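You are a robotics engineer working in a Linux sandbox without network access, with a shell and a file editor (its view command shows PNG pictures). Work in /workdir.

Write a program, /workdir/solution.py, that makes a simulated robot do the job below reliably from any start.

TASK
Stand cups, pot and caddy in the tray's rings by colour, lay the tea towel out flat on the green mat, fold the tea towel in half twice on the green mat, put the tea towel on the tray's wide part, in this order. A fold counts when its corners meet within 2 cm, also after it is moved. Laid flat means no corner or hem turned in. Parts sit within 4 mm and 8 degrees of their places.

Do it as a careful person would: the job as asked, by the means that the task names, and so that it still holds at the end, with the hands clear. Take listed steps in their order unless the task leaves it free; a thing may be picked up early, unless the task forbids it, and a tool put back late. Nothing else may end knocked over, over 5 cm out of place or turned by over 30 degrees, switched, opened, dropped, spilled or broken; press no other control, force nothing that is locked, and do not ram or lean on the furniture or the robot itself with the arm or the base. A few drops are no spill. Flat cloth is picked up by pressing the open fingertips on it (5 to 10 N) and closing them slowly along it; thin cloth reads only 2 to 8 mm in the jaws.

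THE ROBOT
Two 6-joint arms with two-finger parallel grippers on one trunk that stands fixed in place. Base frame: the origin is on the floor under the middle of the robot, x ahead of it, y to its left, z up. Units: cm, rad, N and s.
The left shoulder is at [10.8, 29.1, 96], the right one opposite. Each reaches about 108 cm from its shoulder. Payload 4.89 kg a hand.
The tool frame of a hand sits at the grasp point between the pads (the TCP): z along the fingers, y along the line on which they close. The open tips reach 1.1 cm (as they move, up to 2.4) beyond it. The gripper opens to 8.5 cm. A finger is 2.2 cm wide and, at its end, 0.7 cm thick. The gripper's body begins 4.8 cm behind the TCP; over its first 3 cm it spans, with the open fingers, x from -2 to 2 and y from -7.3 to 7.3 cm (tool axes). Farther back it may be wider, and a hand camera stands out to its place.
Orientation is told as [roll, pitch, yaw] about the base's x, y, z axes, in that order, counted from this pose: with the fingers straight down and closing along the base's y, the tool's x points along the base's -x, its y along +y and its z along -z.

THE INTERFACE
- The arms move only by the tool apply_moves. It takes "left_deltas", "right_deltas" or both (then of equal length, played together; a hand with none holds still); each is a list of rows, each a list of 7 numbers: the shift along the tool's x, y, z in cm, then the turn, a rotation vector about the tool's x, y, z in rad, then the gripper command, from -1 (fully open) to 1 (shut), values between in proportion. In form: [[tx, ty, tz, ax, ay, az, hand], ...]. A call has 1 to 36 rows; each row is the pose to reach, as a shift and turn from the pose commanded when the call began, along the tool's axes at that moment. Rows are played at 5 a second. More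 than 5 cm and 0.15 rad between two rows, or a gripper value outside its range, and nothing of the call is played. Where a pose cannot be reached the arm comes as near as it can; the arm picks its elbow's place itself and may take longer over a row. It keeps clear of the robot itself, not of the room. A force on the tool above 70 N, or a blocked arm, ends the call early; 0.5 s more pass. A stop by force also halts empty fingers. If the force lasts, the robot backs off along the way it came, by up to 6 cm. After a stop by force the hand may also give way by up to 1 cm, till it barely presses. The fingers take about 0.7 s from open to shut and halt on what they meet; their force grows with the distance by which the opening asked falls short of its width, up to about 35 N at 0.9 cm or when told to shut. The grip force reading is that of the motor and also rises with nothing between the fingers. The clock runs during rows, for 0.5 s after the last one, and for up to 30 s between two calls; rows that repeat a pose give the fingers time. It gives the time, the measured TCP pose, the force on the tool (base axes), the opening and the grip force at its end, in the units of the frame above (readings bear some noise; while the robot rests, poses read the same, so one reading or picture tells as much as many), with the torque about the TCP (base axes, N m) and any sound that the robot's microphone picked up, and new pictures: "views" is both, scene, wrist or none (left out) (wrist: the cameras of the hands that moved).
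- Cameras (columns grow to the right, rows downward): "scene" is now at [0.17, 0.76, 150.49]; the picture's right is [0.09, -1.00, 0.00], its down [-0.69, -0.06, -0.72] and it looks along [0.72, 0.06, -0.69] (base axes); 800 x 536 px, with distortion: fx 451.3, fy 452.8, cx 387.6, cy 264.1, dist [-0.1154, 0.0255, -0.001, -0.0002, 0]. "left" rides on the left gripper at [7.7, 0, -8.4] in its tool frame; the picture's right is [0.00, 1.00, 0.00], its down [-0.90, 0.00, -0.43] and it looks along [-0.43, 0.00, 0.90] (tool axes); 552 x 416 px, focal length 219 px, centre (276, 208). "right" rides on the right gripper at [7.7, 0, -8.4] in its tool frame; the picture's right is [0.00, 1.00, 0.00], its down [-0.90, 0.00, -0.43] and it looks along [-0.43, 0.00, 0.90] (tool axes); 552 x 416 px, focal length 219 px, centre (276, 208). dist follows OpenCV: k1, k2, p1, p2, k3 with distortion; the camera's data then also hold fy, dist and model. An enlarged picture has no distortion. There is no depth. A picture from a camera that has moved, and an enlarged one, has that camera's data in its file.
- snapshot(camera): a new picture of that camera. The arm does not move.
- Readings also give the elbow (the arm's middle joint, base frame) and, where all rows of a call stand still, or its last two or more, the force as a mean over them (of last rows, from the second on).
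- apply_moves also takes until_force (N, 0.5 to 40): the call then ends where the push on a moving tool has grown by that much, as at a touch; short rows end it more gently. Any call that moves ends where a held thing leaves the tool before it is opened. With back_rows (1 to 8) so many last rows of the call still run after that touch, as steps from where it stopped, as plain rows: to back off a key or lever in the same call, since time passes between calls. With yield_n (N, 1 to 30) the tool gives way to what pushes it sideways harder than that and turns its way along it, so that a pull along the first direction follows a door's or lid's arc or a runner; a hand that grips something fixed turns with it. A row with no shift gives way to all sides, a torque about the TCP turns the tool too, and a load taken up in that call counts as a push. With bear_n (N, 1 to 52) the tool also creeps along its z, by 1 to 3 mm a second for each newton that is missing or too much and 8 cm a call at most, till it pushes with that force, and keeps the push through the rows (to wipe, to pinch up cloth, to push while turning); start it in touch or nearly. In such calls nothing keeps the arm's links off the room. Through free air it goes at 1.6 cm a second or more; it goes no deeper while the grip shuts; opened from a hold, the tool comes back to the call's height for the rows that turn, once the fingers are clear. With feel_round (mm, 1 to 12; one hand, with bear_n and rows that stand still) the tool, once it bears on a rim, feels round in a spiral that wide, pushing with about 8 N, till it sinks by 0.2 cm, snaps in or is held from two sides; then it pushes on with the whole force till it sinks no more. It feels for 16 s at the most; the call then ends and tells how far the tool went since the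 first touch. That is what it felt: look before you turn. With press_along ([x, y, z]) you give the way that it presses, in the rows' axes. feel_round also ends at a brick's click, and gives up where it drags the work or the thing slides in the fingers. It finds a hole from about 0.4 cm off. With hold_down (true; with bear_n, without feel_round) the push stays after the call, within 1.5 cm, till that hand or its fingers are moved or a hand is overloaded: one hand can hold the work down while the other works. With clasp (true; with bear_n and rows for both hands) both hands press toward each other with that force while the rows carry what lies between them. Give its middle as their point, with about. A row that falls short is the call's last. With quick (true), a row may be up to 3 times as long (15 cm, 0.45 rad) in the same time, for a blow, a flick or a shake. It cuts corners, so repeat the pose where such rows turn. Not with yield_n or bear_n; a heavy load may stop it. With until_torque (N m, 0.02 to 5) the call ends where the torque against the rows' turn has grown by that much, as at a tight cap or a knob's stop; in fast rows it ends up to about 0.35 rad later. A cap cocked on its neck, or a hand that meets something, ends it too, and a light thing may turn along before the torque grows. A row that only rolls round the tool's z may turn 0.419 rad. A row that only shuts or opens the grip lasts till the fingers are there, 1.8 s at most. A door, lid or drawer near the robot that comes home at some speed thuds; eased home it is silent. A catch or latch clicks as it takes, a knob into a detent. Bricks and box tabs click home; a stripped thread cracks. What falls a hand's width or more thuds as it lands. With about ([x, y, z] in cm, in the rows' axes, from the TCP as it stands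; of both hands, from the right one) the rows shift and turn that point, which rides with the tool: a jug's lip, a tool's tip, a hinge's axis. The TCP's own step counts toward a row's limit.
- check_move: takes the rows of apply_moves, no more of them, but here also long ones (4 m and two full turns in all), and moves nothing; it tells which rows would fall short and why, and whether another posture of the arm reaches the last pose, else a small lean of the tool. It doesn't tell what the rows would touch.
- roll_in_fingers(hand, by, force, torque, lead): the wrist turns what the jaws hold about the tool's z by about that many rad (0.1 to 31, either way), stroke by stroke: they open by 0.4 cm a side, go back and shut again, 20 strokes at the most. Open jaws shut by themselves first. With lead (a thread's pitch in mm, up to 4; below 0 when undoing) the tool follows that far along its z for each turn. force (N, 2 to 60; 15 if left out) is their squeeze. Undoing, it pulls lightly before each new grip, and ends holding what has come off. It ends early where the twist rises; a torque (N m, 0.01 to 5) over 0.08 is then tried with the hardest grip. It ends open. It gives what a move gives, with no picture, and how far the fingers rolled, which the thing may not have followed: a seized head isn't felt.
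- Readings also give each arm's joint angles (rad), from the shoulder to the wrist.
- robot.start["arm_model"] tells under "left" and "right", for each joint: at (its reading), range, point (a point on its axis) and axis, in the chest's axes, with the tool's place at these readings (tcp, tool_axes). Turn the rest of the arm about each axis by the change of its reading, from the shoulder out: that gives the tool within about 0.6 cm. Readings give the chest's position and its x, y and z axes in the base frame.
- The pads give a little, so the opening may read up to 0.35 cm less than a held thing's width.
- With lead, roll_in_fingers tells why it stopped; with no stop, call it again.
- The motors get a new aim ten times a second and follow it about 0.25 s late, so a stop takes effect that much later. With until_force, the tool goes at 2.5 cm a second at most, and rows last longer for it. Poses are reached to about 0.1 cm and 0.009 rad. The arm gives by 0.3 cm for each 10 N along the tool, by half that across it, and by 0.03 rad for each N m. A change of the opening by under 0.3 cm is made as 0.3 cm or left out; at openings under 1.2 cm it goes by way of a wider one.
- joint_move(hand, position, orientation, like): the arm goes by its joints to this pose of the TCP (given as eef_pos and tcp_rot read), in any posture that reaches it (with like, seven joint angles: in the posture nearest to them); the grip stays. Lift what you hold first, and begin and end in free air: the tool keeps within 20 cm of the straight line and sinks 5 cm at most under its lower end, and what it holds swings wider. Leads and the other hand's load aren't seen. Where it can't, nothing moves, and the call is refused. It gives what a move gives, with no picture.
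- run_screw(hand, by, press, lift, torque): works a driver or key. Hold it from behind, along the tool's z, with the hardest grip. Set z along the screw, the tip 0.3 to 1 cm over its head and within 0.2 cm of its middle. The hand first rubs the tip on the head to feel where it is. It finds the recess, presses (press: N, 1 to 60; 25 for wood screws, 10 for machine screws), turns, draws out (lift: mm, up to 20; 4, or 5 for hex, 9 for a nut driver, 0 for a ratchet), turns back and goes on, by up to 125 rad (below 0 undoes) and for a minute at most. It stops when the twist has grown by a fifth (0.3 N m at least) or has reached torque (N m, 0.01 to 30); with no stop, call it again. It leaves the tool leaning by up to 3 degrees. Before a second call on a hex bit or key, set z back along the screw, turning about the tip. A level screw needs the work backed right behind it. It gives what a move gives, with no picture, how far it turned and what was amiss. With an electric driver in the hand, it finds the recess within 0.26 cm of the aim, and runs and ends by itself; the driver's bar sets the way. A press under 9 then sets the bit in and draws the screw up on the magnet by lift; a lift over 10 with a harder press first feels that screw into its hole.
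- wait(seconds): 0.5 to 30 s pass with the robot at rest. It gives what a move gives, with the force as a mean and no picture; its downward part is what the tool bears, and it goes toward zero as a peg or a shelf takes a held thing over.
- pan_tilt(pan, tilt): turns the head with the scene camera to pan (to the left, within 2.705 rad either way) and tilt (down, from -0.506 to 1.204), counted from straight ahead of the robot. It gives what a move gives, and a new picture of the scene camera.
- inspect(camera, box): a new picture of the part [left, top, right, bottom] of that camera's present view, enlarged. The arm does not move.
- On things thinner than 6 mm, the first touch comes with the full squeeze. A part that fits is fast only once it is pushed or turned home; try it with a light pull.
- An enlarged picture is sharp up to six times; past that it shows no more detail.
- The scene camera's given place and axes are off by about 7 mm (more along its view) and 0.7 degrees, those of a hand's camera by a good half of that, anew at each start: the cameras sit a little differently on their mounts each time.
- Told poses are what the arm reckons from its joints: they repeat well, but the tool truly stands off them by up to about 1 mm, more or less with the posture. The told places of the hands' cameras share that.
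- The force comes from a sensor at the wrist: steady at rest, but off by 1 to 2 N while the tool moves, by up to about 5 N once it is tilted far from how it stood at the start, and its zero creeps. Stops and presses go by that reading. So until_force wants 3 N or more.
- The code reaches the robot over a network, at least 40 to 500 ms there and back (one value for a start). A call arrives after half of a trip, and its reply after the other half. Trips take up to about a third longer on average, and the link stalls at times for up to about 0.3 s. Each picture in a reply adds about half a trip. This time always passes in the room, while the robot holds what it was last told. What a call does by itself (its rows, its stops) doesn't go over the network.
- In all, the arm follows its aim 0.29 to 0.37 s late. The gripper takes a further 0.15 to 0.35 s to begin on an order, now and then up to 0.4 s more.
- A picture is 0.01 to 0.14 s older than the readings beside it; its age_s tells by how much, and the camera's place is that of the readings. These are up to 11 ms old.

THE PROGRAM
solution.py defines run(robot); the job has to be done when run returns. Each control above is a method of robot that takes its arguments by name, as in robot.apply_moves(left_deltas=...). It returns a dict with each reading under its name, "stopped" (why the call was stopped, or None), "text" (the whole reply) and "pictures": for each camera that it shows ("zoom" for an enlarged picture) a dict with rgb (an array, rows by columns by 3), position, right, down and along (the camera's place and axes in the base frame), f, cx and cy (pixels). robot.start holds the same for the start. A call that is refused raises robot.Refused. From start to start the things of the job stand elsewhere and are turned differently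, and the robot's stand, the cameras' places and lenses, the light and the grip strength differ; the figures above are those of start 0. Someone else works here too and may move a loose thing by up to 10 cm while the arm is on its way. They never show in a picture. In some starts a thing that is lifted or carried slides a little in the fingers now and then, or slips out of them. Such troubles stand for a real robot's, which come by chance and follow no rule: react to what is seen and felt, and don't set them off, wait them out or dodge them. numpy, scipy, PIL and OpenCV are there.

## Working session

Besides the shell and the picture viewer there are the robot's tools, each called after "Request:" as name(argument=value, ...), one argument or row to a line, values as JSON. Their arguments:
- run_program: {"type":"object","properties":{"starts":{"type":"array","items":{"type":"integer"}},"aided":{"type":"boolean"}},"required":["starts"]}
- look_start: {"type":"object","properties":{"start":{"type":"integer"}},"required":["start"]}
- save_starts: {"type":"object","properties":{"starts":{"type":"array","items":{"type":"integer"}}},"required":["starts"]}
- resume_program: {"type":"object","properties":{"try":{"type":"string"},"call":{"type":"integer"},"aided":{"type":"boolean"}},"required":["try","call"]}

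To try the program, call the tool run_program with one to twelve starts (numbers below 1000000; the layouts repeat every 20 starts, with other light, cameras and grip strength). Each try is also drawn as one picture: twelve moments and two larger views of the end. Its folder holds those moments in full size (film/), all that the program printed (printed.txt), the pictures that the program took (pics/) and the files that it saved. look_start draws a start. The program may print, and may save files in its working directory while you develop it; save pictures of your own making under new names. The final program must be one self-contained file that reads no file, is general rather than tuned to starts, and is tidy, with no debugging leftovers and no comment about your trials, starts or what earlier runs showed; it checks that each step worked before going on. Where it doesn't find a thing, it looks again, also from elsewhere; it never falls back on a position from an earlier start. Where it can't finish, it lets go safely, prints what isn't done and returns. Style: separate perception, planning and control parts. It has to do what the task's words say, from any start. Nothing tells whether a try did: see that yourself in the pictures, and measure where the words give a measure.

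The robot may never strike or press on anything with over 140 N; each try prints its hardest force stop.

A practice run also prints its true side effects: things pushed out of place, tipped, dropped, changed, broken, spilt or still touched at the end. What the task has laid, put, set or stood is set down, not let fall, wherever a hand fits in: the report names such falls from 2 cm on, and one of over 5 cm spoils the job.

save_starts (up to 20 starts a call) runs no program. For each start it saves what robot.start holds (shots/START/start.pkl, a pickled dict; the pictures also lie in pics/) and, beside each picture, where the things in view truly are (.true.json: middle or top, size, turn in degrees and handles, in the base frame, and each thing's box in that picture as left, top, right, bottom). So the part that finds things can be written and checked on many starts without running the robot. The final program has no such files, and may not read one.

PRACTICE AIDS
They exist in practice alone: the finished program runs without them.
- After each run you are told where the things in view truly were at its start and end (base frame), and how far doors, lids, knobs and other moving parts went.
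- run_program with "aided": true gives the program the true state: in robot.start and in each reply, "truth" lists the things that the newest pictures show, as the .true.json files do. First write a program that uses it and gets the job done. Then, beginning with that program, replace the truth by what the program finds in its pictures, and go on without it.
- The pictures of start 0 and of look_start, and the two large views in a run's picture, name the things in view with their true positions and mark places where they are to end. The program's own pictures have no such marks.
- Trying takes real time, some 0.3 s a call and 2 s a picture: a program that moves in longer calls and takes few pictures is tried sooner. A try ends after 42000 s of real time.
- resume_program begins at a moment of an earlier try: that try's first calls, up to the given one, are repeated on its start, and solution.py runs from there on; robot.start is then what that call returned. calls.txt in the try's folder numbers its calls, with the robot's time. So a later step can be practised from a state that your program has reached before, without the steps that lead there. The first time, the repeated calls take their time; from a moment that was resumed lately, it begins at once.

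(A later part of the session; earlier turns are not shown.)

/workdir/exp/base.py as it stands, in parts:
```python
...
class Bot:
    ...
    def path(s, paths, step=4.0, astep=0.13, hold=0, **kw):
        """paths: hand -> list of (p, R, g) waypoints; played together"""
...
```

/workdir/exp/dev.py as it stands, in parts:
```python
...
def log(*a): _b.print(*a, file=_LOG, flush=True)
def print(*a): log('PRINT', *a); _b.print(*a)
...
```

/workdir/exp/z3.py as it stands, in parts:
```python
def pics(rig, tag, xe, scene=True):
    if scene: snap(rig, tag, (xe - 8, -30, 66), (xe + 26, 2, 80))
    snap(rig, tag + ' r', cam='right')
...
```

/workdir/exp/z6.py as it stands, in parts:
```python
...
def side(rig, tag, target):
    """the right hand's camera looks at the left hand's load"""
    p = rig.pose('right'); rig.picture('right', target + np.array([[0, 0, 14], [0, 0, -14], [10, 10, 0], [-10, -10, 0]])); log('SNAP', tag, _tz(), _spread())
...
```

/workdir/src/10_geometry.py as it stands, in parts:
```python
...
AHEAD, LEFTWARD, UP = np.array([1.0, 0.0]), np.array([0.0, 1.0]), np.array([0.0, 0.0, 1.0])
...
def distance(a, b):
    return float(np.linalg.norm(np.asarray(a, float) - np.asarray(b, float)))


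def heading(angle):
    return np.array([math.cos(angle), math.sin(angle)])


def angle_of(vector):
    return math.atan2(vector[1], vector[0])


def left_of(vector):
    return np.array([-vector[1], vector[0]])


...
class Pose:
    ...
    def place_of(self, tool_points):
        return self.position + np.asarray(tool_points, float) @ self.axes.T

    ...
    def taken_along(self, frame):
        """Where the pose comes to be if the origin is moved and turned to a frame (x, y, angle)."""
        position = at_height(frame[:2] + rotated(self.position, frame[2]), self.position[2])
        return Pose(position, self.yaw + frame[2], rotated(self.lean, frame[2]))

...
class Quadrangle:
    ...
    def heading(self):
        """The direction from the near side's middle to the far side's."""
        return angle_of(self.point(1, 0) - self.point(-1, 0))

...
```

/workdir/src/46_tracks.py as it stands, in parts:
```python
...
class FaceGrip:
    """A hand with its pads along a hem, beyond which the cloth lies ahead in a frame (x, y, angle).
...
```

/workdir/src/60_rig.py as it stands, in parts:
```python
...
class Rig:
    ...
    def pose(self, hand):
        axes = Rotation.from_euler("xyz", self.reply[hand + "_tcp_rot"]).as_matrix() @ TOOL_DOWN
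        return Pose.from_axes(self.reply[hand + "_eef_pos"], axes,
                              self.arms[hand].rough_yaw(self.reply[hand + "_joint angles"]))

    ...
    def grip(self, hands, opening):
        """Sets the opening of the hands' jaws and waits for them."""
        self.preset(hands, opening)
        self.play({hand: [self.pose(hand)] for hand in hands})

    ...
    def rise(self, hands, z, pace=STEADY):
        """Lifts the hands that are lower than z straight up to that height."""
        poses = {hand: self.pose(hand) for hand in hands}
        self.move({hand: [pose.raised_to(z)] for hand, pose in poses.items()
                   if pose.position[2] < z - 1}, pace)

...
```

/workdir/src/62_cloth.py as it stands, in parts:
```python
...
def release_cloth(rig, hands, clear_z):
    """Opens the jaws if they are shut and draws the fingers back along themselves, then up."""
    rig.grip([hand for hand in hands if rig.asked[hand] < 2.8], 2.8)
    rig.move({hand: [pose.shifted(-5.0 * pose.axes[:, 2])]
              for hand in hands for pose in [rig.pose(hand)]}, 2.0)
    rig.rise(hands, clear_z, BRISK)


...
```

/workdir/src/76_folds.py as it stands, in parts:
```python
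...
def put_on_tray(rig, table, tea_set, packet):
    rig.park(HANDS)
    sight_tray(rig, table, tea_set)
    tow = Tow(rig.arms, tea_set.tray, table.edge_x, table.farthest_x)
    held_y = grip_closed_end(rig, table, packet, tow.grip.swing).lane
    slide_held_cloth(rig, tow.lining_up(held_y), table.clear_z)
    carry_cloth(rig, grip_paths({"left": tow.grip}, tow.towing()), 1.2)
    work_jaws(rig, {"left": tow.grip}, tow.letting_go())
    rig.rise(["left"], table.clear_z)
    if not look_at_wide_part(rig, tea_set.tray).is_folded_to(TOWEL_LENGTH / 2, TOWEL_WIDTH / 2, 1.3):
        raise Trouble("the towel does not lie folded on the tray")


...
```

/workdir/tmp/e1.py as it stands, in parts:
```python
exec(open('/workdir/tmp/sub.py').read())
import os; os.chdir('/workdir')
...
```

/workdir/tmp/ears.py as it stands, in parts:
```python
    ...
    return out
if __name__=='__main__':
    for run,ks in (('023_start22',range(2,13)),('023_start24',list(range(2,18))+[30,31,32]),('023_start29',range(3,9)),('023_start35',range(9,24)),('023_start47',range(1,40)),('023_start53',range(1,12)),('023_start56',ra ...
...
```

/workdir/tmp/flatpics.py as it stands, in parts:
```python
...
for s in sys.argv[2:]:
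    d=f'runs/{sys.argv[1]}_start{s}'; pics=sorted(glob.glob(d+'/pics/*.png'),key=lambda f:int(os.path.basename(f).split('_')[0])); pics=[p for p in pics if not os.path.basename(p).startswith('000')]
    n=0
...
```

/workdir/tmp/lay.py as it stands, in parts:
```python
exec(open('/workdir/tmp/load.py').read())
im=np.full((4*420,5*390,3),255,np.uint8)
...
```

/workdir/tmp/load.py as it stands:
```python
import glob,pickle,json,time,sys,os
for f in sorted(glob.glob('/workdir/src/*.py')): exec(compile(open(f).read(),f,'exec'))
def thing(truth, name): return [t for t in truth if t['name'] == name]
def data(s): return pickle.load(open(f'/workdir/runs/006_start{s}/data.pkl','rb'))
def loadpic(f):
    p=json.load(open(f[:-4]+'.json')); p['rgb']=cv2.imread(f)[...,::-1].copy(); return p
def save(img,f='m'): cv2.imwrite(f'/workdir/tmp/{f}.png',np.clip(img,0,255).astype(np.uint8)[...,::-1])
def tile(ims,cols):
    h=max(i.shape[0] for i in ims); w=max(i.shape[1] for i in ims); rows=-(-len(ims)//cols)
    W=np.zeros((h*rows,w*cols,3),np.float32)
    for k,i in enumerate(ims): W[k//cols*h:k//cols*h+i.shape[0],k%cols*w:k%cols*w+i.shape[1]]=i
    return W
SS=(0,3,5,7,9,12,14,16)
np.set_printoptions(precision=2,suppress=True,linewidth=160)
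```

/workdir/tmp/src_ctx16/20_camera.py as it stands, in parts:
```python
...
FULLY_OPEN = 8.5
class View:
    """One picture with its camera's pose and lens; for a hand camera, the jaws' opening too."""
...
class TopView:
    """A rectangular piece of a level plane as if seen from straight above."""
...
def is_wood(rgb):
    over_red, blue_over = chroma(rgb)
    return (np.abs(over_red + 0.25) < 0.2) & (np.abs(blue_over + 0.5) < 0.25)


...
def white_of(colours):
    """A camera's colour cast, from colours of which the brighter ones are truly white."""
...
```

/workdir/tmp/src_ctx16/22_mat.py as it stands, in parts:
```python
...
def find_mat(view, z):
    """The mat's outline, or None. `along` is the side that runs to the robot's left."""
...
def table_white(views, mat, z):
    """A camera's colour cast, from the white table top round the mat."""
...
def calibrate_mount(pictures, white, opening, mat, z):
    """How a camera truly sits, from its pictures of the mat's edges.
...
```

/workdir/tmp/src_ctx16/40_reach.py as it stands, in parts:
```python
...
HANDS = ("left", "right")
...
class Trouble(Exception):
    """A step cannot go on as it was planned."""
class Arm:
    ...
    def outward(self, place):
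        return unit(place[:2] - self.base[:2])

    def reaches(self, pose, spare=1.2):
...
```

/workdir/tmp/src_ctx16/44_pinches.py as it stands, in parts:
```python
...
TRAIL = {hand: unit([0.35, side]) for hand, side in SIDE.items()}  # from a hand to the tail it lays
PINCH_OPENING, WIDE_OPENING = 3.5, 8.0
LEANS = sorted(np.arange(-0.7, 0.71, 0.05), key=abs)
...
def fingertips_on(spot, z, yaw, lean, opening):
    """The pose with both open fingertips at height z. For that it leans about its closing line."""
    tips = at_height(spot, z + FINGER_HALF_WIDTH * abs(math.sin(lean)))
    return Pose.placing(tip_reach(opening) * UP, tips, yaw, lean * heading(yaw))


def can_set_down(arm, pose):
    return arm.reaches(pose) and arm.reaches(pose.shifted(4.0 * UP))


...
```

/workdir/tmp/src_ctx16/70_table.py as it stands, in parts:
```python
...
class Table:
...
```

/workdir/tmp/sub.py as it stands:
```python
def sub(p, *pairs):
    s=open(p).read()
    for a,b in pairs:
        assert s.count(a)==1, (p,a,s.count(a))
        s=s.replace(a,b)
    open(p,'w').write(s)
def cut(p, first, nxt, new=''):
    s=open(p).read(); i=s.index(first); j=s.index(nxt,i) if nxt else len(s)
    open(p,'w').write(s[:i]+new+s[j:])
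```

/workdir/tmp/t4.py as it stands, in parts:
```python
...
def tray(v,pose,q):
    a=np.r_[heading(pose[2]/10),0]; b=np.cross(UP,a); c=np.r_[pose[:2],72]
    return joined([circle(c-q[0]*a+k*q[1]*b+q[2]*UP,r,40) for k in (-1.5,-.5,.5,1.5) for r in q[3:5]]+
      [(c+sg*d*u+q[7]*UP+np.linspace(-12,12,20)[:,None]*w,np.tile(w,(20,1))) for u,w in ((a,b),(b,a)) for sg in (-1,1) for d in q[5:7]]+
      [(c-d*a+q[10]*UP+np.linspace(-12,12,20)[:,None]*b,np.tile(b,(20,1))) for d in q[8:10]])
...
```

```bash
cd /workdir; cat > src/47_tow.py <<'E'


# ======================================================================================
# Planning: towing the folded towel into the tray. It stays low, since hanging would fan it out.
# ======================================================================================

TIPS_TO_MIDDLE, TOW_HEIGHT = 7.4, 2.0


class Tow:
    """The left hand's way with the packet's closed end, over the tray's rim and along its wide part.

    The packet comes in from the mat's side or, if the wide part points ahead, from the near side.
    A frame of the packet has its x toward the open end.
    """

    def __init__(self, arms, tray, edge_x, farthest_x):
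        self.arms, self.edge_x, self.farthest_x = arms, edge_x, farthest_x
        place = tray.wide_part
        self.way = place.along * np.sign(place.along @ (AHEAD + LEFTWARD))
        self.goal = np.array([*(place.centre + 0.4 * heading(tray.yaw)), angle_of(self.way) - math.pi])
        self.from_near_side = self.way[0] > self.way[1]
        self.first_x = distance(self.frame_before_tray(0.0)[:2], self.goal[:2]) - TIPS_TO_MIDDLE
        for swing in np.arange(0.0, 0.41, 0.05):
            self.grip = FaceGrip(tray.table_z, 0.0, swing, -1, self.goal)
            if self.from_near_side or all(self.suits(self.grip.pose(x, 3.0, pitch, 0.0))
                                          for x, pitch in ((self.first_x, 0.9), (-8.0, 1.55))):
                break

    def frame_before_tray(self, aside):
        """A frame on the table that is clear of the tray and in reach of both hands; on the way in,
        or that far to the right of it."""
        abreast = self.goal[:2] - aside * left_of(self.way)
        if self.from_near_side:
            run = np.clip((abreast[0] - self.edge_x - 10.5) / self.way[0], 24.0, 28.0)
        else:
            run = np.clip((abreast[1] + 3.0) / self.way[1], 29.0, 46.0)
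        return np.array([*(abreast - run * self.way), self.goal[2]])

    def suits(self, pose):
        wrist_x = pose.place_of(-24.0 * UP)[0]
        return self.arms["left"].reaches(pose) and wrist_x < self.farthest_x - 6.0

    def station(self, grip, x, height, best_pitch):
        """A station with shut jaws, and the pitch nearest to the best that arm and room allow."""
        for pitch in sorted(np.arange(0.9, 2.4, 0.05), key=lambda pitch: abs(pitch - best_pitch)):
            if self.suits(grip.pose(x, height, pitch, 0.0)):
                return x, height, pitch, 0.0
        raise Trouble("the tray's wide part is out of reach")

    def lining_up(self, held_y):
        """Both hands' paths that slide the packet from the table's edge to the way in."""
        pivot = (self.edge_x + 16.0, held_y)
        frames = [np.array([self.edge_x - 1.4 + TIPS_TO_MIDDLE, held_y, 0.0]),
                  *np.linspace((*pivot, 0.0), (*pivot, self.goal[2]), 9),
                  *map(self.frame_before_tray, (22.0, 11.0, 0.0) if self.from_near_side else (0.0,))]
        grips = [replace(self.grip, frame=frame) for frame in frames]
        holding = [grip.pose(*self.station(grip, -TIPS_TO_MIDDLE, TOW_HEIGHT, 1.1)) for grip in grips]
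        arm = self.arms["right"]
        for slant in np.arange(0.0, 1.0, 0.1):
            pressing = [fingertips_on(4.5 * AHEAD, self.grip.table_z + 0.3, math.pi / 2,
                                      slant * left_of(heading(frame[2])) @ arm.outward(frame),
                                      WIDE_OPENING).taken_along(frame) for frame in frames]
            if all(can_set_down(arm, pose) for pose in pressing):
                return {"left": holding, "right": pressing}
        raise Trouble("the place before the tray is out of reach")

    def towing(self):
        """Stations from before the tray, over its rim, to where the packet lies in the middle."""
        return [self.station(self.grip, *station) for station in (
            (self.first_x - 0.5, 3.0, 1.1), (min(18.6, self.first_x - 1.5), 5.5, 1.2), (11.6, 5.5, 1.3),
            (6.6, 2.6, 1.55), (-3.4, 2.1, 1.55), (-6.0, TOW_HEIGHT, 1.55))]

    def letting_go(self):
        """Stations that open the jaws and wipe the held flap down with the trailing finger."""
        x, _, pitch, _ = self.towing()[-1]
        opened, last = self.station(self.grip, x - 2.4, 3.0, pitch)[2], self.station(
            self.grip, x - 5.6, 3.0, 1.9)[2]
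        trailing = [*((x, TOW_HEIGHT + opening / 4, pitch + (opened - pitch) * opening / 2.4, opening)
                      for opening in (1.3, 1.3, 1.3, 1.8, 2.4)),
                    *np.linspace((x, 2.6, opened, 2.4), (x - 2.6, 2.6, last, 2.4), 9),
                    *np.linspace((x - 2.9, 2.3, last, 2.4), (x - 3.4, 1.5, last, 2.4), 4)]
        return [(x - opening * math.sin(pitch), height - opening * math.cos(pitch), pitch, opening)
                for x, height, pitch, opening in trailing]
E
python3 tmp/t_tow.py;  PERT=1 python3 tmp/t_tow.py
```

```text
0 ang -180 sw 0.00 rl 0.40 tray-tip 2.9 edge 1.6 p [1.1  1.2  1.3  1.55 1.65 1.75 2.  ] : t48 lean0.88 gap3 low0.6 room4.4 sill8.2
1 ang -91 sw 0.00 rl 0.10 tray-tip 15.2 edge 15.8 p [1.1  1.2  1.3  1.55 1.55 1.55 1.9 ] : t42 lean0.88 gap6 low0.7 room4.9 sill4.4
2 ang -91 sw 0.15 rl 0.40 tray-tip 16.5 edge 15.8 p [0.95 1.2  1.3  1.55 1.55 1.55 1.9 ] : t43 lean0.89 gap6 low0.7 room3.1 sill7.7
3 ang -178 sw 0.00 rl 0.39 tray-tip 6.2 edge 3.5 p [1.1  1.2  1.3  1.55 1.55 1.6  1.9 ] : t50 lean0.88 gap6 low0.6 room2.1 sill2.2
4 ang -171 sw 0.00 rl 0.70 tray-tip 5.0 edge 1.7 p [1.1  1.2  1.3  1.55 1.7  1.8  2.05] : t49 lean0.88 gap4 low0.6 room2.1 sill7.0
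5 ang -83 sw 0.20 rl 0.60 tray-tip 12.8 edge 16.0 p [1.   1.2  1.3  1.55 1.55 1.55 1.9 ] : t43 lean0.89 gap6 low0.7 room2.6 sill8.0
6 ang -89 sw 0.10 rl 0.30 tray-tip 12.6 edge 16.0 p [1.05 1.2  1.3  1.55 1.55 1.55 1.9 ] : t42 lean0.88 gap6 low0.7 room3.7 sill8.6
7 ang -87 sw 0.25 rl 0.60 tray-tip 12.6 edge 16.0 p [1.   1.2  1.3  1.55 1.55 1.55 1.9 ] : t43 lean0.90 gap6 low0.7 room2.0 sill8.9
8 ang -92 sw 0.15 rl 0.40 tray-tip 16.7 edge 15.7 p [0.95 1.2  1.3  1.55 1.55 1.55 1.9 ] : t43 lean0.89 gap6 low0.7 room3.1 sill7.2
9 ang -87 sw 0.20 rl 0.50 tray-tip 18.2 edge 16.0 p [0.95 1.2  1.3  1.55 1.55 1.55 1.9 ] : t45 lean0.89 gap6 low0.7 room2.6 sill8.7
10 ang -91 sw 0.00 rl 0.20 tray-tip 19.8 edge 15.8 p [0.95 1.2  1.3  1.55 1.55 1.55 1.9 ] : t44 lean0.88 gap6 low0.7 room4.9 sill7.6
11 ang -86 sw 0.15 rl 0.40 tray-tip 14.8 edge 16.0 p [1.05 1.2  1.3  1.55 1.55 1.55 1.9 ] : t43 lean0.89 gap6 low0.7 room3.1 sill4.1
12 ang -84 sw 0.00 rl 0.10 tray-tip 12.1 edge 16.0 p [1.1  1.2  1.3  1.55 1.55 1.55 1.9 ] : t39 lean0.88 gap6 low0.7 room10.1 sill12.6
13 ang -93 sw 0.05 rl 0.20 tray-tip 15.8 edge 15.5 p [1.05 1.2  1.3  1.55 1.55 1.55 1.9 ] : t42 lean0.88 gap6 low0.7 room4.3 sill7.4
14 ang -82 sw 0.05 rl 0.40 tray-tip 14.4 edge 16.0 p [1.   1.2  1.3  1.55 1.55 1.55 1.9 ] : t41 lean0.88 gap6 low0.7 room10.3 sill8.6
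15 ang -87 sw 0.05 rl 0.40 tray-tip 8.1 edge 16.0 p [0.95 1.05 1.3  1.55 1.55 1.55 1.9 ] : t40 lean0.88 gap6 low0.7 room2.8 sill8.0
16 ang -190 sw 0.00 rl 0.79 tray-tip 5.9 edge 2.8 p [1.1  1.2  1.3  1.55 1.6  1.7  1.9 ] : t53 lean0.88 gap6 low0.5 room2.1 sill-0.5
17 ang -182 sw 0.00 rl 0.00 tray-tip 6.4 edge 3.0 p [1.1  1.2  1.3  1.55 1.75 1.85 2.15] : t46 lean0.88 gap1 low0.7 room3.6 sill4.5
18 ang -89 sw 0.25 rl 0.50 tray-tip 12.1 edge 16.0 p [1.1  1.2  1.3  1.55 1.55 1.55 1.9 ] : t43 lean0.90 gap6 low0.7 room2.0 sill8.4
19 ang -86 sw 0.00 rl 0.20 tray-tip 14.1 edge 16.0 p [1.1  1.2  1.3  1.55 1.55 1.55 1.9 ] : t42 lean0.88 gap6 low0.7 room4.9 sill4.3
0 ang -188 sw 0.00 rl 0.49 tray-tip 2.4 edge -0.6 p [1.1  1.2  1.3  1.55 1.65 1.75 2.  ] : t48 lean0.88 gap4 low0.6 room4.4 sill8.2
1 ang -84 sw 0.00 rl 0.30 tray-tip 13.6 edge 16.0 p [1.1  1.2  1.3  1.55 1.55 1.55 1.9 ] : t42 lean0.88 gap6 low0.7 room4.9 sill4.2
2 ang -90 sw 0.20 rl 0.40 tray-tip 17.1 edge 16.0 p [1.05 1.2  1.3  1.55 1.55 1.55 1.9 ] : t44 lean0.89 gap6 low0.7 room2.6 sill8.0
3 ang -187 sw 0.00 rl 0.79 tray-tip 6.1 edge 3.5 p [1.1  1.2  1.3  1.55 1.6  1.7  1.9 ] : t53 lean0.88 gap6 low0.5 room2.1 sill0.6
4 ang -167 sw 0.00 rl 0.40 tray-tip 6.4 edge 1.9 p [1.1  1.2  1.3  1.55 1.75 1.85 2.15] : t45 lean0.88 gap4 low0.6 room2.2 sill6.7
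5 ang -82 sw 0.15 rl 0.50 tray-tip 14.1 edge 16.0 p [0.95 1.2  1.3  1.55 1.55 1.55 1.9 ] : t41 lean0.89 gap6 low0.7 room3.1 sill8.1
6 ang -97 sw 0.00 rl 0.10 tray-tip 11.9 edge 14.9 p [1.05 1.2  1.3  1.55 1.55 1.55 1.9 ] : t40 lean0.88 gap6 low0.7 room4.9 sill6.2
7 ang -84 sw 0.20 rl 0.60 tray-tip 13.5 edge 16.0 p [0.95 1.2  1.3  1.55 1.55 1.55 1.9 ] : t43 lean0.89 gap6 low0.7 room2.6 sill8.6
8 ang -83 sw 0.35 rl 0.80 tray-tip 12.7 edge 16.0 p [0.95 1.2  1.3  1.55 1.55 1.55 1.9 ] : t44 lean0.93 gap6 low0.6 room0.9 sill6.6
9 ang -84 sw 0.40 rl 0.80 tray-tip 17.6 edge 16.0 p [1.   1.2  1.3  1.55 1.55 1.55 1.9 ] : t46 lean0.94 gap6 low0.6 room0.3 sill6.4
10 ang -97 sw 0.00 rl 0.00 tray-tip 21.3 edge 14.9 p [1.1  1.2  1.3  1.55 1.55 1.55 1.9 ] : t43 lean0.88 gap6 low0.7 room4.9 sill6.1
11 ang -89 sw 0.10 rl 0.40 tray-tip 16.5 edge 16.0 p [0.95 1.2  1.3  1.55 1.55 1.55 1.9 ] : t45 lean0.88 gap6 low0.7 room3.7 sill3.1
12 ang -77 sw 0.00 rl 0.40 tray-tip 11.4 edge 16.0 p [1.1  1.2  1.3  1.55 1.55 1.55 1.9 ] : t42 lean0.88 gap6 low0.7 room10.1 sill9.9
13 ang -96 sw 0.00 rl 0.10 tray-tip 16.8 edge 15.1 p [1.1  1.2  1.3  1.55 1.55 1.55 1.9 ] : t41 lean0.88 gap6 low0.7 room4.9 sill6.3
14 ang -84 sw 0.05 rl 0.40 tray-tip 14.4 edge 16.0 p [1.05 1.2  1.3  1.55 1.55 1.55 1.9 ] : t40 lean0.88 gap6 low0.7 room10.3 sill8.7
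15 ang -85 sw 0.15 rl 0.50 tray-tip 7.4 edge 16.0 p [1.   1.1  1.3  1.55 1.55 1.55 1.9 ] : t40 lean0.89 gap6 low0.7 room2.2 sill8.7
16 ang -185 sw 0.00 rl 0.59 tray-tip 6.0 edge 2.2 p [1.1  1.2  1.3  1.55 1.55 1.65 1.9 ] : t50 lean0.88 gap6 low0.6 room2.1 sill2.1
17 ang -190 sw 0.00 rl 0.00 tray-tip 4.9 edge 1.7 p [1.1  1.2  1.3  1.55 1.7  1.8  2.05] : t48 lean0.88 gap1 low0.7 room4.1 sill4.8
18 ang -90 sw 0.20 rl 0.40 tray-tip 10.6 edge 16.0 p [1.05 1.2  1.3  1.55 1.55 1.55 1.9 ] : t42 lean0.89 gap6 low0.7 room2.6 sill8.3
19 ang -94 sw 0.00 rl 0.00 tray-tip 16.0 edge 15.4 p [1.1  1.2  1.3  1.55 1.55 1.55 1.9 ] : t42 lean0.88 gap6 low0.7 room4.9 sill4.2
```

```bash
cd /workdir; cat > tmp/e2.py <<'E'
exec(open('/workdir/tmp/sub.py').read())
sub('/workdir/src/47_tow.py', ('np.arange(0.0, 1.0, 0.1)','np.arange(0.5, 1.0, 0.1)'))
cut('/workdir/src/47_tow.py','    def letting_go',None,'''    def letting_go(self):
        """Stations that open the jaws and wipe the held flap down with the trailing finger."""
        x, _, pitch, _ = self.towing()[-1]
        opened = self.station(self.grip, x - PARTED, 3.0, pitch)[2]
        last = self.station(self.grip, x - PARTED - 3.2, 3.0, 1.9)[2]
        shut, parted = np.array([x, TOW_HEIGHT, pitch, 0.0]), np.array([x, 2.6, opened, PARTED])
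        trailing = [*(shut + share * (parted - shut) for share in (0.47, 0.47, 0.47, 0.65, 0.85, 1.0)),
                    *np.linspace(parted, (x - 2.6, 2.6, last, PARTED), 9),
                    *np.linspace((x - 2.9, 2.3, last, PARTED), (x - 3.4, 1.5, last, PARTED), 4)]
        return [(x - opening * math.sin(pitch), height - opening * math.cos(pitch), pitch, opening)
                for x, height, pitch, opening in trailing]
''')
sub('/workdir/src/44_pinches.py',("PINCH_OPENING, WIDE_OPENING = 3.5, 8.0","PARTED, PINCH_OPENING, WIDE_OPENING = 2.8, 3.5, 8.0  # to let cloth go, pinch it and slide it"))
sub('/workdir/src/62_cloth.py',("if rig.asked[hand] < 2.8], 2.8)","if rig.asked[hand] < PARTED], PARTED)"))
sub('/workdir/src/76_folds.py',('''tow.letting_go())
    rig.rise(["left"], table.clear_z)''','''tow.letting_go())
    release_cloth(rig, ["left"], table.clear_z)'''))
E
python3 tmp/e2.py; python3 tmp/t_tow.py; sed -n 1,200p src/20_camera.py
```

```text
0 ang -180 sw 0.00 rl 0.50 tray-tip 2.9 edge 1.6 p [1.1  1.2  1.3  1.55 1.65 1.75 2.  ] : t48 lean0.88 gap3 low0.6 room4.4 sill9.7
1 ang -91 sw 0.00 rl 0.50 tray-tip 15.2 edge 15.8 p [1.1  1.2  1.3  1.55 1.55 1.55 1.9 ] : t44 lean0.88 gap6 low0.7 room5.0 sill4.4
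2 ang -91 sw 0.15 rl 0.50 tray-tip 16.5 edge 15.8 p [0.95 1.2  1.3  1.55 1.55 1.55 1.9 ] : t44 lean0.89 gap6 low0.7 room3.2 sill7.8
3 ang -178 sw 0.00 rl 0.49 tray-tip 6.2 edge 3.5 p [1.1  1.2  1.3  1.55 1.55 1.6  1.9 ] : t51 lean0.88 gap6 low0.6 room2.1 sill2.2
4 ang -171 sw 0.00 rl 0.70 tray-tip 5.0 edge 1.7 p [1.1  1.2  1.3  1.55 1.7  1.8  2.1 ] : t50 lean0.88 gap4 low0.6 room2.1 sill9.2
5 ang -83 sw 0.20 rl 0.60 tray-tip 12.8 edge 16.0 p [1.   1.2  1.3  1.55 1.55 1.55 1.9 ] : t44 lean0.89 gap6 low0.7 room2.7 sill8.0
6 ang -89 sw 0.10 rl 0.50 tray-tip 12.6 edge 16.0 p [1.05 1.2  1.3  1.55 1.55 1.55 1.9 ] : t43 lean0.88 gap6 low0.7 room3.8 sill8.6
7 ang -87 sw 0.25 rl 0.60 tray-tip 12.6 edge 16.0 p [1.   1.2  1.3  1.55 1.55 1.55 1.9 ] : t44 lean0.90 gap6 low0.7 room2.1 sill8.9
8 ang -92 sw 0.15 rl 0.50 tray-tip 16.7 edge 15.7 p [0.95 1.2  1.3  1.55 1.55 1.55 1.9 ] : t44 lean0.89 gap6 low0.7 room3.2 sill7.3
9 ang -87 sw 0.20 rl 0.50 tray-tip 18.2 edge 16.0 p [0.95 1.2  1.3  1.55 1.55 1.55 1.9 ] : t46 lean0.89 gap6 low0.7 room2.7 sill8.7
10 ang -91 sw 0.00 rl 0.50 tray-tip 19.8 edge 15.8 p [0.95 1.2  1.3  1.55 1.55 1.55 1.9 ] : t45 lean0.88 gap6 low0.7 room5.0 sill7.6
11 ang -86 sw 0.15 rl 0.50 tray-tip 14.8 edge 16.0 p [1.05 1.2  1.3  1.55 1.55 1.55 1.9 ] : t46 lean0.89 gap6 low0.7 room3.2 sill4.1
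12 ang -84 sw 0.00 rl 0.50 tray-tip 12.1 edge 16.0 p [1.1  1.2  1.3  1.55 1.55 1.55 1.9 ] : t40 lean0.88 gap6 low0.7 room10.1 sill12.8
13 ang -93 sw 0.05 rl 0.50 tray-tip 15.8 edge 15.5 p [1.05 1.2  1.3  1.55 1.55 1.55 1.9 ] : t43 lean0.88 gap6 low0.7 room4.4 sill7.4
14 ang -82 sw 0.05 rl 0.50 tray-tip 14.4 edge 16.0 p [1.   1.2  1.3  1.55 1.55 1.55 1.9 ] : t42 lean0.88 gap6 low0.7 room10.3 sill8.6
15 ang -87 sw 0.05 rl 0.50 tray-tip 8.1 edge 16.0 p [0.95 1.05 1.3  1.55 1.55 1.55 1.9 ] : t42 lean0.88 gap6 low0.7 room2.8 sill8.0
16 ang -190 sw 0.00 rl 0.79 tray-tip 5.9 edge 2.8 p [1.1  1.2  1.3  1.55 1.6  1.7  1.95] : t55 lean0.88 gap6 low0.5 room2.1 sill1.6
17 ang -182 sw 0.00 rl 0.50 tray-tip 6.4 edge 3.0 p [1.1  1.2  1.3  1.55 1.75 1.85 2.15] : t48 lean0.88 gap2 low0.6 room3.7 sill5.9
18 ang -89 sw 0.25 rl 0.50 tray-tip 12.1 edge 16.0 p [1.1  1.2  1.3  1.55 1.55 1.55 1.9 ] : t44 lean0.90 gap6 low0.7 room2.1 sill9.1
19 ang -86 sw 0.00 rl 0.50 tray-tip 14.1 edge 16.0 p [1.1  1.2  1.3  1.55 1.55 1.55 1.9 ] : t45 lean0.88 gap6 low0.7 room5.0 sill4.3


# ======================================================================================
# Perception: cameras
# ======================================================================================

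FULLY_OPEN = 8.5


class View:
    """One picture with its camera's pose and lens; for a hand camera, the jaws' opening too."""

    def __init__(self, picture, mount=np.zeros(6), white=np.ones(3), opening=None):
        told_axes = np.array([picture["right"], picture["down"], picture["along"]], float).T
        self.axes = told_axes @ turn(mount[3:])
        self.position = np.array(picture["position"], float) + told_axes @ mount[:3]
        self.focal = np.array([picture["f"], picture.get("fy", picture["f"])], float)
        self.centre = np.array([picture["cx"], picture["cy"]], float) - 0.5
        self.distortion = np.array(picture.get("dist", np.zeros(5)), float)
        self.raw, self.white, self.opening = picture["rgb"], white, opening

    def rgb(self):
        """The picture without the camera's colour cast."""
        return np.float32(self.raw / self.white)

    def project(self, points):
        """Pixels of the points, and whether each is in the picture and clear of the hand."""
        local = (np.asarray(points, float) - self.position) @ self.axes
        flat = local[..., :2] / np.maximum(local[..., 2:], 1e-3)
        x, y = flat[..., 0], flat[..., 1]
        seen = (local[..., 2] > 0) & (x * x + y * y < 2.5)
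        if self.opening is not None:
            seen &= ~self.behind_hand(x, y)
        if self.distortion.any():
            k1, k2, p1, p2, k3 = self.distortion
            r2 = np.minimum(x * x + y * y, 2.5)
            radial = 1 + r2 * (k1 + r2 * (k2 + r2 * k3))
            flat = np.stack([x * radial + 2 * p1 * x * y + p2 * (r2 + 2 * x * x),
                             y * radial + p1 * (r2 + 2 * y * y) + 2 * p2 * x * y], axis=-1)
        pixels = flat * self.focal + self.centre
        seen &= ((pixels >= 0) & (pixels <= np.array(self.raw.shape[1::-1]) - 1)).all(axis=-1)
        return pixels, seen

    def behind_hand(self, x, y):
        """Whether the hand that carries this camera hides these directions of view."""
        gap = 0.087 * self.opening / 2 - 0.05
        outer = gap + 0.2 + 1.2 * np.maximum(y - 0.12, 0) + 2.0 * np.maximum(y - 0.3, 0)
        return (y > 0.68) | ((y > 0.12) & (np.abs(x) > gap) & (np.abs(x) < outer))

    def sample(self, image, points):
        """Values of an image of this view at the points, and which of them are seen."""
        pixels, seen = self.project(points)
        listed = np.float32(pixels).reshape(-1, 2)
        padded = np.resize(listed, (-(-len(listed) // 1024), 1024, 2))
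        values = cv2.remap(image, padded, None, cv2.INTER_LINEAR)
        values = values.reshape(-1, *image.shape[2:])[:len(listed)]
        return values.reshape(seen.shape + image.shape[2:]), seen


class TopView:
    """A rectangular piece of a level plane as if seen from straight above."""

    def __init__(self, view, low, high, z, cell):
        self.low, self.cell = np.asarray(low, float), cell
        shape = np.ceil((np.asarray(high) - self.low) / cell).astype(int)
        self.grid = self.place(np.moveaxis(np.indices(shape), 0, -1))
        self.rgb, self.seen = view.sample(view.rgb, at_height(self.grid, z))

    def place(self, index):
        return self.low + np.asarray(index) * self.cell

    def lookup(self, image, points):
        """Values of an image on this grid at the nearest cells; zero beyond its border."""
        index = np.rint((np.asarray(points)[..., :2] - self.low) / self.cell).astype(int)
        inside = ((index >= 0) & (index < image.shape[:2])).all(axis=-1)
        index = index * inside[..., None]
        return image[index[..., 0], index[..., 1]] * inside


def chroma(rgb):
    """Log ratios green to red and blue to green: colour apart from brightness."""
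    logs = np.log(np.maximum(rgb, 0) + 6.0)
    return logs[..., 1] - logs[..., 0], logs[..., 2] - logs[..., 1]


def is_green(rgb):
    over_red, blue_over = chroma(rgb)
    return (over_red > 0.1) & (blue_over < 0.02)


def is_blue(rgb):
    over_red, blue_over = chroma(rgb)
    return (blue_over > 0.2) & (over_red > 0.1)


def is_red(rgb):
    over_red, blue_over = chroma(rgb)
    return (over_red < -0.55) & (blue_over > -0.45)


def is_white(rgb):
    over_red, blue_over = chroma(rgb)
    return (np.abs(over_red + 0.03) < 0.13) & (np.abs(blue_over + 0.02) < 0.15)


def is_wood(rgb):
    over_red, blue_over = chroma(rgb)
    return (np.abs(over_red + 0.25) < 0.2) & (np.abs(blue_over + 0.5) < 0.25)


def is_brownish(rgb):
    return chroma(rgb)[1] < -0.1


def white_of(colours):
    """A camera's colour cast, from colours of which the brighter ones are truly white."""
    colours = np.float32(colours).reshape(-1, 3)
    unclipped = colours[colours.max(axis=1) < 245]
    colours = unclipped if len(unclipped) > 20 else colours
    bright = colours[colours.min(axis=1) >= np.percentile(colours.min(axis=1), 85)]
    return np.median(bright / np.maximum(bright.mean(axis=1, keepdims=True), 1), axis=0)


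def disc(radius):
    size = 2 * int(round(radius)) + 1
    return cv2.getStructuringElement(cv2.MORPH_ELLIPSE, (size, size))


def opened(mask, radius):
    return cv2.morphologyEx(np.uint8(mask), cv2.MORPH_OPEN, disc(radius)) > 0


def closed(mask, radius):
    return cv2.morphologyEx(np.uint8(mask), cv2.MORPH_CLOSE, disc(radius)) > 0


def heaviest_patch(mask, weight=None):
    """The connected part of a mask with the most cells, or with the most weight."""
    labels, count = ndimage.label(mask)
    if count == 0:
        return mask
    sums = np.bincount(labels.ravel(), (mask if weight is None else weight & mask).ravel())
    return (labels == np.argmax(sums)) & mask
```

```bash
cd /workdir; ls runs/038_start70/pics | head -30; grep -v "^ *[0-9]* real" runs/038_start70/log.txt | cut -c1-200 | head -50
```

```text
000_left.json
000_left.png
000_right.json
000_right.png
000_scene.json
000_scene.png
002_right.json
002_right.png
005_scene.json
005_scene.png
013_right.json
013_right.png
014_left.json
014_left.png
016_right.json
016_right.png
017_left.json
017_left.png
020_right.json
020_right.png
021_left.json
021_left.png
023_right.json
023_right.png
024_left.json
024_left.png
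027_zoom.json
027_zoom.png
028_zoom.json
028_zoom.png
WALL 21:53:34
  2 pic right towel [[62.1, 53.9, 72.1], [58.8, 45.1, 72.1], [70.5, 28.8, 72.1], [58.1, 37.0, 73.8]] 0.22 77.4
  4 pic scene towel [[62.1, 53.9, 72.1], [58.8, 45.1, 72.1], [70.5, 28.8, 72.1], [58.1, 37.0, 73.8]] 0.22 77.4
   > touch_table 72.07201032212404
 10 pic right towel [[62.1, 53.9, 72.1], [58.8, 45.1, 72.1], [70.5, 28.8, 72.1], [58.1, 37.0, 73.8]] 0.22 77.4
 11 pic left towel [[62.1, 53.9, 72.1], [58.8, 45.1, 72.1], [70.5, 28.8, 72.1], [58.1, 37.0, 73.8]] 0.22 77.4
 13 pic right towel [[62.1, 53.9, 72.1], [58.8, 45.1, 72.1], [70.5, 28.8, 72.1], [58.1, 37.0, 73.8]] 0.22 77.4
 14 pic left towel [[62.1, 53.9, 72.1], [58.8, 45.1, 72.1], [70.5, 28.8, 72.1], [58.1, 37.0, 73.8]] 0.22 77.4
 16 pic right towel [[62.1, 53.9, 72.1], [58.8, 45.1, 72.1], [70.5, 28.8, 72.1], [58.1, 37.0, 73.8]] 0.22 77.4
 17 pic left towel [[62.1, 53.9, 72.1], [58.8, 45.1, 72.1], [70.5, 28.8, 72.1], [58.1, 37.0, 73.8]] 0.22 77.4
 19 pic right towel [[62.1, 53.9, 72.1], [58.8, 45.1, 72.1], [70.5, 28.8, 72.1], [58.1, 37.0, 73.8]] 0.22 77.4
 20 pic left towel [[62.1, 53.9, 72.1], [58.8, 45.1, 72.1], [70.5, 28.8, 72.1], [58.1, 37.0, 73.8]] 0.22 77.4
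 22 pic scene towel [[62.1, 53.9, 72.1], [58.8, 45.1, 72.1], [70.5, 28.8, 72.1], [58.1, 37.0, 73.8]] 0.22 77.4
   > calibrate_mount (array([-0.1 ,  0.09,  0.09, -0.  , -0.  ,  0.  ]), array([ 84.12, -10.07]), np.float64(0.13))
   > calibrate_mount (array([-0.25, -0.2 , -0.  , -0.  ,  0.  , -0.  ]), array([ 83.92, -10.28]), np.float64(0.1))
   > calibrate_mount (array([-0.33, -0.57,  0.51, -0.  ,  0.  ,  0.01]), array([ 83.92, -10.28]), np.float64(0.05))
   > table_edge_x 55.11819293158535
STAGE seat_tea_set after call 22
 23 pic scene towel [[62.1, 53.9, 72.1], [58.8, 45.1, 72.1], [70.5, 28.8, 72.1], [58.1, 37.0, 73.8]] 0.22 77.4
 25 pic left towel [[62.1, 53.9, 72.1], [58.8, 45.1, 72.1], [70.5, 28.8, 72.1], [58.1, 37.0, 73.8]] 0.22 77.4
 27 pic left towel [[62.1, 53.9, 72.1], [58.8, 45.1, 72.1], [70.5, 28.8, 72.1], [58.1, 37.0, 73.8]] 0.22 77.4
   > refine_tray (array([84.16, 41.11]), np.float64(0.34), 'err [-6.74  0.11] -89.8')
PRINT Looking again: the tray and its rings were not found.
 30 pic scene towel [[62.1, 53.9, 72.1], [58.8, 45.1, 72.1], [70.5, 28.8, 72.1], [58.1, 37.0, 73.8]] 0.22 77.4
 32 pic left towel [[62.1, 53.9, 72.1], [58.8, 45.1, 72.1], [70.5, 28.8, 72.1], [58.1, 37.0, 73.8]] 0.22 77.4
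 34 pic left towel [[62.1, 53.9, 72.1], [58.8, 45.1, 72.1], [70.5, 28.8, 72.1], [58.1, 37.0, 73.8]] 0.22 77.4
   > refine_tray (array([84.16, 41.09]), np.float64(0.29), 'err [-6.74  0.09] 90.3')
PRINT Looking again: the tray and its rings were not found.
 37 pic scene towel [[62.1, 53.9, 72.1], [58.8, 45.1, 72.1], [70.5, 28.8, 72.1], [58.1, 37.0, 73.8]] 0.22 77.4
 39 pic left towel [[62.1, 53.9, 72.1], [58.8, 45.1, 72.1], [70.5, 28.8, 72.1], [58.1, 37.0, 73.8]] 0.22 77.4
 41 pic left towel [[62.1, 53.9, 72.1], [58.8, 45.1, 72.1], [70.5, 28.8, 72.1], [58.1, 37.0, 73.8]] 0.22 77.4
   > refine_tray (array([84.2 , 41.11]), np.float64(0.33), 'err [-6.7   0.11] -89.8')
PRINT Looking again: the tray and its rings were not found.
 44 pic scene towel [[62.1, 53.9, 72.1], [58.8, 45.1, 72.1], [70.5, 28.8, 72.1], [58.1, 37.0, 73.8]] 0.22 77.4
 46 pic left towel [[62.1, 53.9, 72.1], [58.8, 45.1, 72.1], [70.5, 28.8, 72.1], [58.1, 37.0, 73.8]] 0.22 77.4
 48 pic left towel [[62.1, 53.9, 72.1], [58.8, 45.1, 72.1], [70.5, 28.8, 72.1], [58.1, 37.0, 73.8]] 0.22 77.4
   > refine_tray (array([84.16, 41.12]), np.float64(0.34), 'err [-6.74  0.12] -89.8')
PRINT Looking again: the tray and its rings were not found.
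 51 pic scene towel [[62.1, 53.9, 72.1], [58.8, 45.1, 72.1], [70.5, 28.8, 72.1], [58.1, 37.0, 73.8]] 0.22 77.4
 53 pic left towel [[62.1, 53.9, 72.1], [58.8, 45.1, 72.1], [70.5, 28.8, 72.1], [58.1, 37.0, 73.8]] 0.22 77.4
 55 pic left towel [[62.1, 53.9, 72.1], [58.8, 45.1, 72.1], [70.5, 28.8, 72.1], [58.1, 37.0, 73.8]] 0.22 77.4
   > refine_tray (array([84.17, 41.08]), np.float64(0.29), 'err [-6.73  0.08] 90.3')
PRINT Looking again: the tray and its rings were not found.
 58 pic scene towel [[62.1, 53.9, 72.1], [58.8, 45.1, 72.1], [70.5, 28.8, 72.1], [58.1, 37.0, 73.8]] 0.22 77.4
 60 pic left towel [[62.1, 53.9, 72.1], [58.8, 45.1, 72.1], [70.5, 28.8, 72.1], [58.1, 37.0, 73.8]] 0.22 77.4
 62 pic left towel [[62.1, 53.9, 72.1], [58.8, 45.1, 72.1], [70.5, 28.8, 72.1], [58.1, 37.0, 73.8]] 0.22 77.4
   > refine_tray (array([84.15, 41.11]), np.float64(0.33), 'err [-6.75  0.11] -89.9')
PRINT Looking again: the tray and its rings were not found.
 65 pic scene towel [[62.1, 53.9, 72.1], [58.8, 45.1, 72.1], [70.5, 28.8, 72.1], [58.1, 37.0, 73.8]] 0.22 77.4
 67 pic left towel [[62.1, 53.9, 72.1], [58.8, 45.1, 72.1], [70.5, 28.8, 72.1], [58.1, 37.0, 73.8]] 0.22 77.4
```

```bash
cd /workdir; cat src/22_mat.py | sed -n 60,131p; cat > tmp/t70.py <<'E'
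exec(open('/workdir/tmp/load.py').read())
def replay_calib(folder):
    fs=sorted(glob.glob(folder+'/pics/*.png')); 
    lg=open(folder+'/log.txt').read()
    import re
    z=float(re.search(r'touch_table ([\d.]+)',lg).group(1))
    names=[os.path.basename(f)[:-4] for f in fs]
    iz=[i for i,n in enumerate(names) if 'zoom' in n][0]
    cal=fs[iz-8:iz]; pics={'right':[loadpic(f) for f in cal if 'right' in f],'left':[loadpic(f) for f in cal if 'left' in f],'scene':[loadpic(fs[iz])]}
    sc=loadpic([f for f in fs[:iz] if 'scene' in f][-1]); mat=find_mat(View(sc,white=white_of(loadpic(fs[2])['rgb'])),z)
    W={};M={}
    for cam,shots in pics.items():
        op=FULLY_OPEN if cam in HANDS else None
        W[cam]=table_white([View(s,opening=op) for s in shots],mat,z)
        M[cam],mat,mf=calibrate_mount(shots,W[cam],op,mat,z)
    return Table(z,mat),W,M,fs[iz+1:]
def mk(f,W,M,op=8.5):
    cam='left' if 'left' in f else 'scene'
    return View(loadpic(f),M[cam],W[cam],op if cam=='left' else None)
if __name__=='__main__' and len(sys.argv)>1:
    ims=[]
    for fo in sys.argv[1:]:
        table,W,M,rest=replay_calib('/workdir/runs/'+fo); print(W)
        views=[mk(f,W,M) for f in rest[:3]]
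        for v in views:
            t=TopView(v,*table.tray_side,table.z+1.2,0.2); ims.append((t.rgb*t.seen[...,None])[::-1,::-1])
        for v in views:
            t=TopView(v,*table.tray_side,table.z+1.2,0.2); ims.append((np.repeat((is_wood(t.rgb)&t.seen)[...,None],3,2)*255.)[::-1,::-1])
    save(tile(ims,3))
E
python3 tmp/t70.py 038_start70
```

```text
    samples = [view.sample(view.raw, beside) for view in views]
    colours = np.float32(np.concatenate([values[seen] for values, seen in samples]))
    bright = colours.min(axis=1) > 0.6 * np.percentile(np.append(colours.min(axis=1), 115), 90)
    colours = colours[bright & (colours.max(axis=1) < 245)]
    if len(colours) < 30:
        return white_of(views[0].raw)
    return np.median(colours / colours.mean(axis=1, keepdims=True), axis=0)


def table_edge_x(views, mat, z):
    """Where the bright table top ends before the mat, or None; from views from above the table."""
    offsets, ends = np.arange(0.8, 10.0, 0.05), []
    lanes = np.array([mat.point(along, 1) for along in np.linspace(-0.9, 0.9, 30)])
    lines = lanes[:, None] - offsets[:, None] * AHEAD
    for view in views:
        colours, seen = view.sample(view.rgb, at_height(lines, z))
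        darker = (colours[..., 2] < 0.8 * colours[:, :1, 2]) | ~seen
        for line, end, shown in zip(lines, np.argmax(darker, axis=1), seen):
            if end > 0 and shown[end] and view.position[0] > line[end, 0]:
                ends.append(line[end, 0])
    return float(np.median(ends)) if len(ends) > 10 else None


def mat_edge_pixels(view, mat, z, reach):
    """Pixels where a view shows the step from mat to table, with their side numbers."""
    points, normals, sides = mat_border(mat)
    offsets = np.arange(-reach - 0.6, reach + 0.6, 0.05)
    lines = points[:, None] + offsets[:, None] * normals[:, None]
    colours, seen = view.sample(view.rgb, at_height(lines, z))
    rise = ndimage.gaussian_filter1d(colours[..., 0], 2.0, axis=1, order=1)
    peak = np.argmax(rise[:, 12:-12], axis=1) + 12
    rows = np.arange(len(points))
    inner, outer = colours[rows, peak - 12], colours[rows, peak + 12]
    good = (seen.all(axis=1) & is_green(inner) & ~is_green(outer)
            & (outer[:, 0] > 1.4 * inner[:, 0]))
    near_peak = np.abs(np.arange(len(offsets)) - peak[:, None]) <= 8
    weights = np.maximum(rise - 0.3 * rise[rows, peak, None], 0) * near_peak + 1e-9
    found = points + normals * (weights @ offsets / weights.sum(axis=1))[:, None]
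    return view.project(at_height(found[good], z))[0], sides[good]


def calibrate_mount(pictures, white, opening, mat, z):
    """How a camera truly sits, from its pictures of the mat's edges.

    Returns its shift and turn, the mat's outline (refined if there are several pictures), and
    the typical misfit in pixels. How far blur shifts the edges is fitted along with them.
    """
    doubt = 2.0 if len(pictures) > 1 else 1e-3
    spread = np.array([0.5] * 3 + [0.008] * 3 + [0.2, doubt, doubt, 0.02 * doubt])

    def outline_after(change):
        return Rectangle(mat.centre + change[7:9], heading(angle_of(mat.along) + change[9]),
                         *MAT_SIZE)

    def misfits(change, edges):
        corners, parts = at_height(outline_after(change).corners(), z), []
        for picture, (pixels, sides) in zip(pictures, edges):
            view = View(picture, change[:6])
            lines = np.cross(corners - view.position, np.roll(corners, -1, 0) - view.position)
            lines = lines @ view.axes
            lines /= np.linalg.norm(lines[:, :2], axis=1, keepdims=True)
            parts.append((at_height(pixels - view.centre, view.focal[0]) * lines[sides]).sum(axis=1))
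        return np.concatenate(parts) - change[6]

    change = np.zeros(len(spread))
    for reach, scale in ((4.0, 2.0), (1.5, 0.7), (0.5, 0.3)):
        edges = [mat_edge_pixels(View(picture, change[:6], white, opening), outline_after(change),
                                 z, reach) for picture in pictures]
        change = optimize.least_squares(lambda c: np.r_[misfits(c, edges), 0.3 * c / spread],
                                        change, loss="soft_l1", f_scale=scale, x_scale=spread).x
    rest = np.abs(misfits(change, edges))
    return change[:6], outline_after(change), np.median(rest) if len(rest) > 80 else math.inf
{'right': array([1.03, 1.02, 0.94], dtype=float32), 'left': array([1.03, 1.02, 0.95], dtype=float32), 'scene': array([1.06, 1.02, 0.92], dtype=float32)}
```

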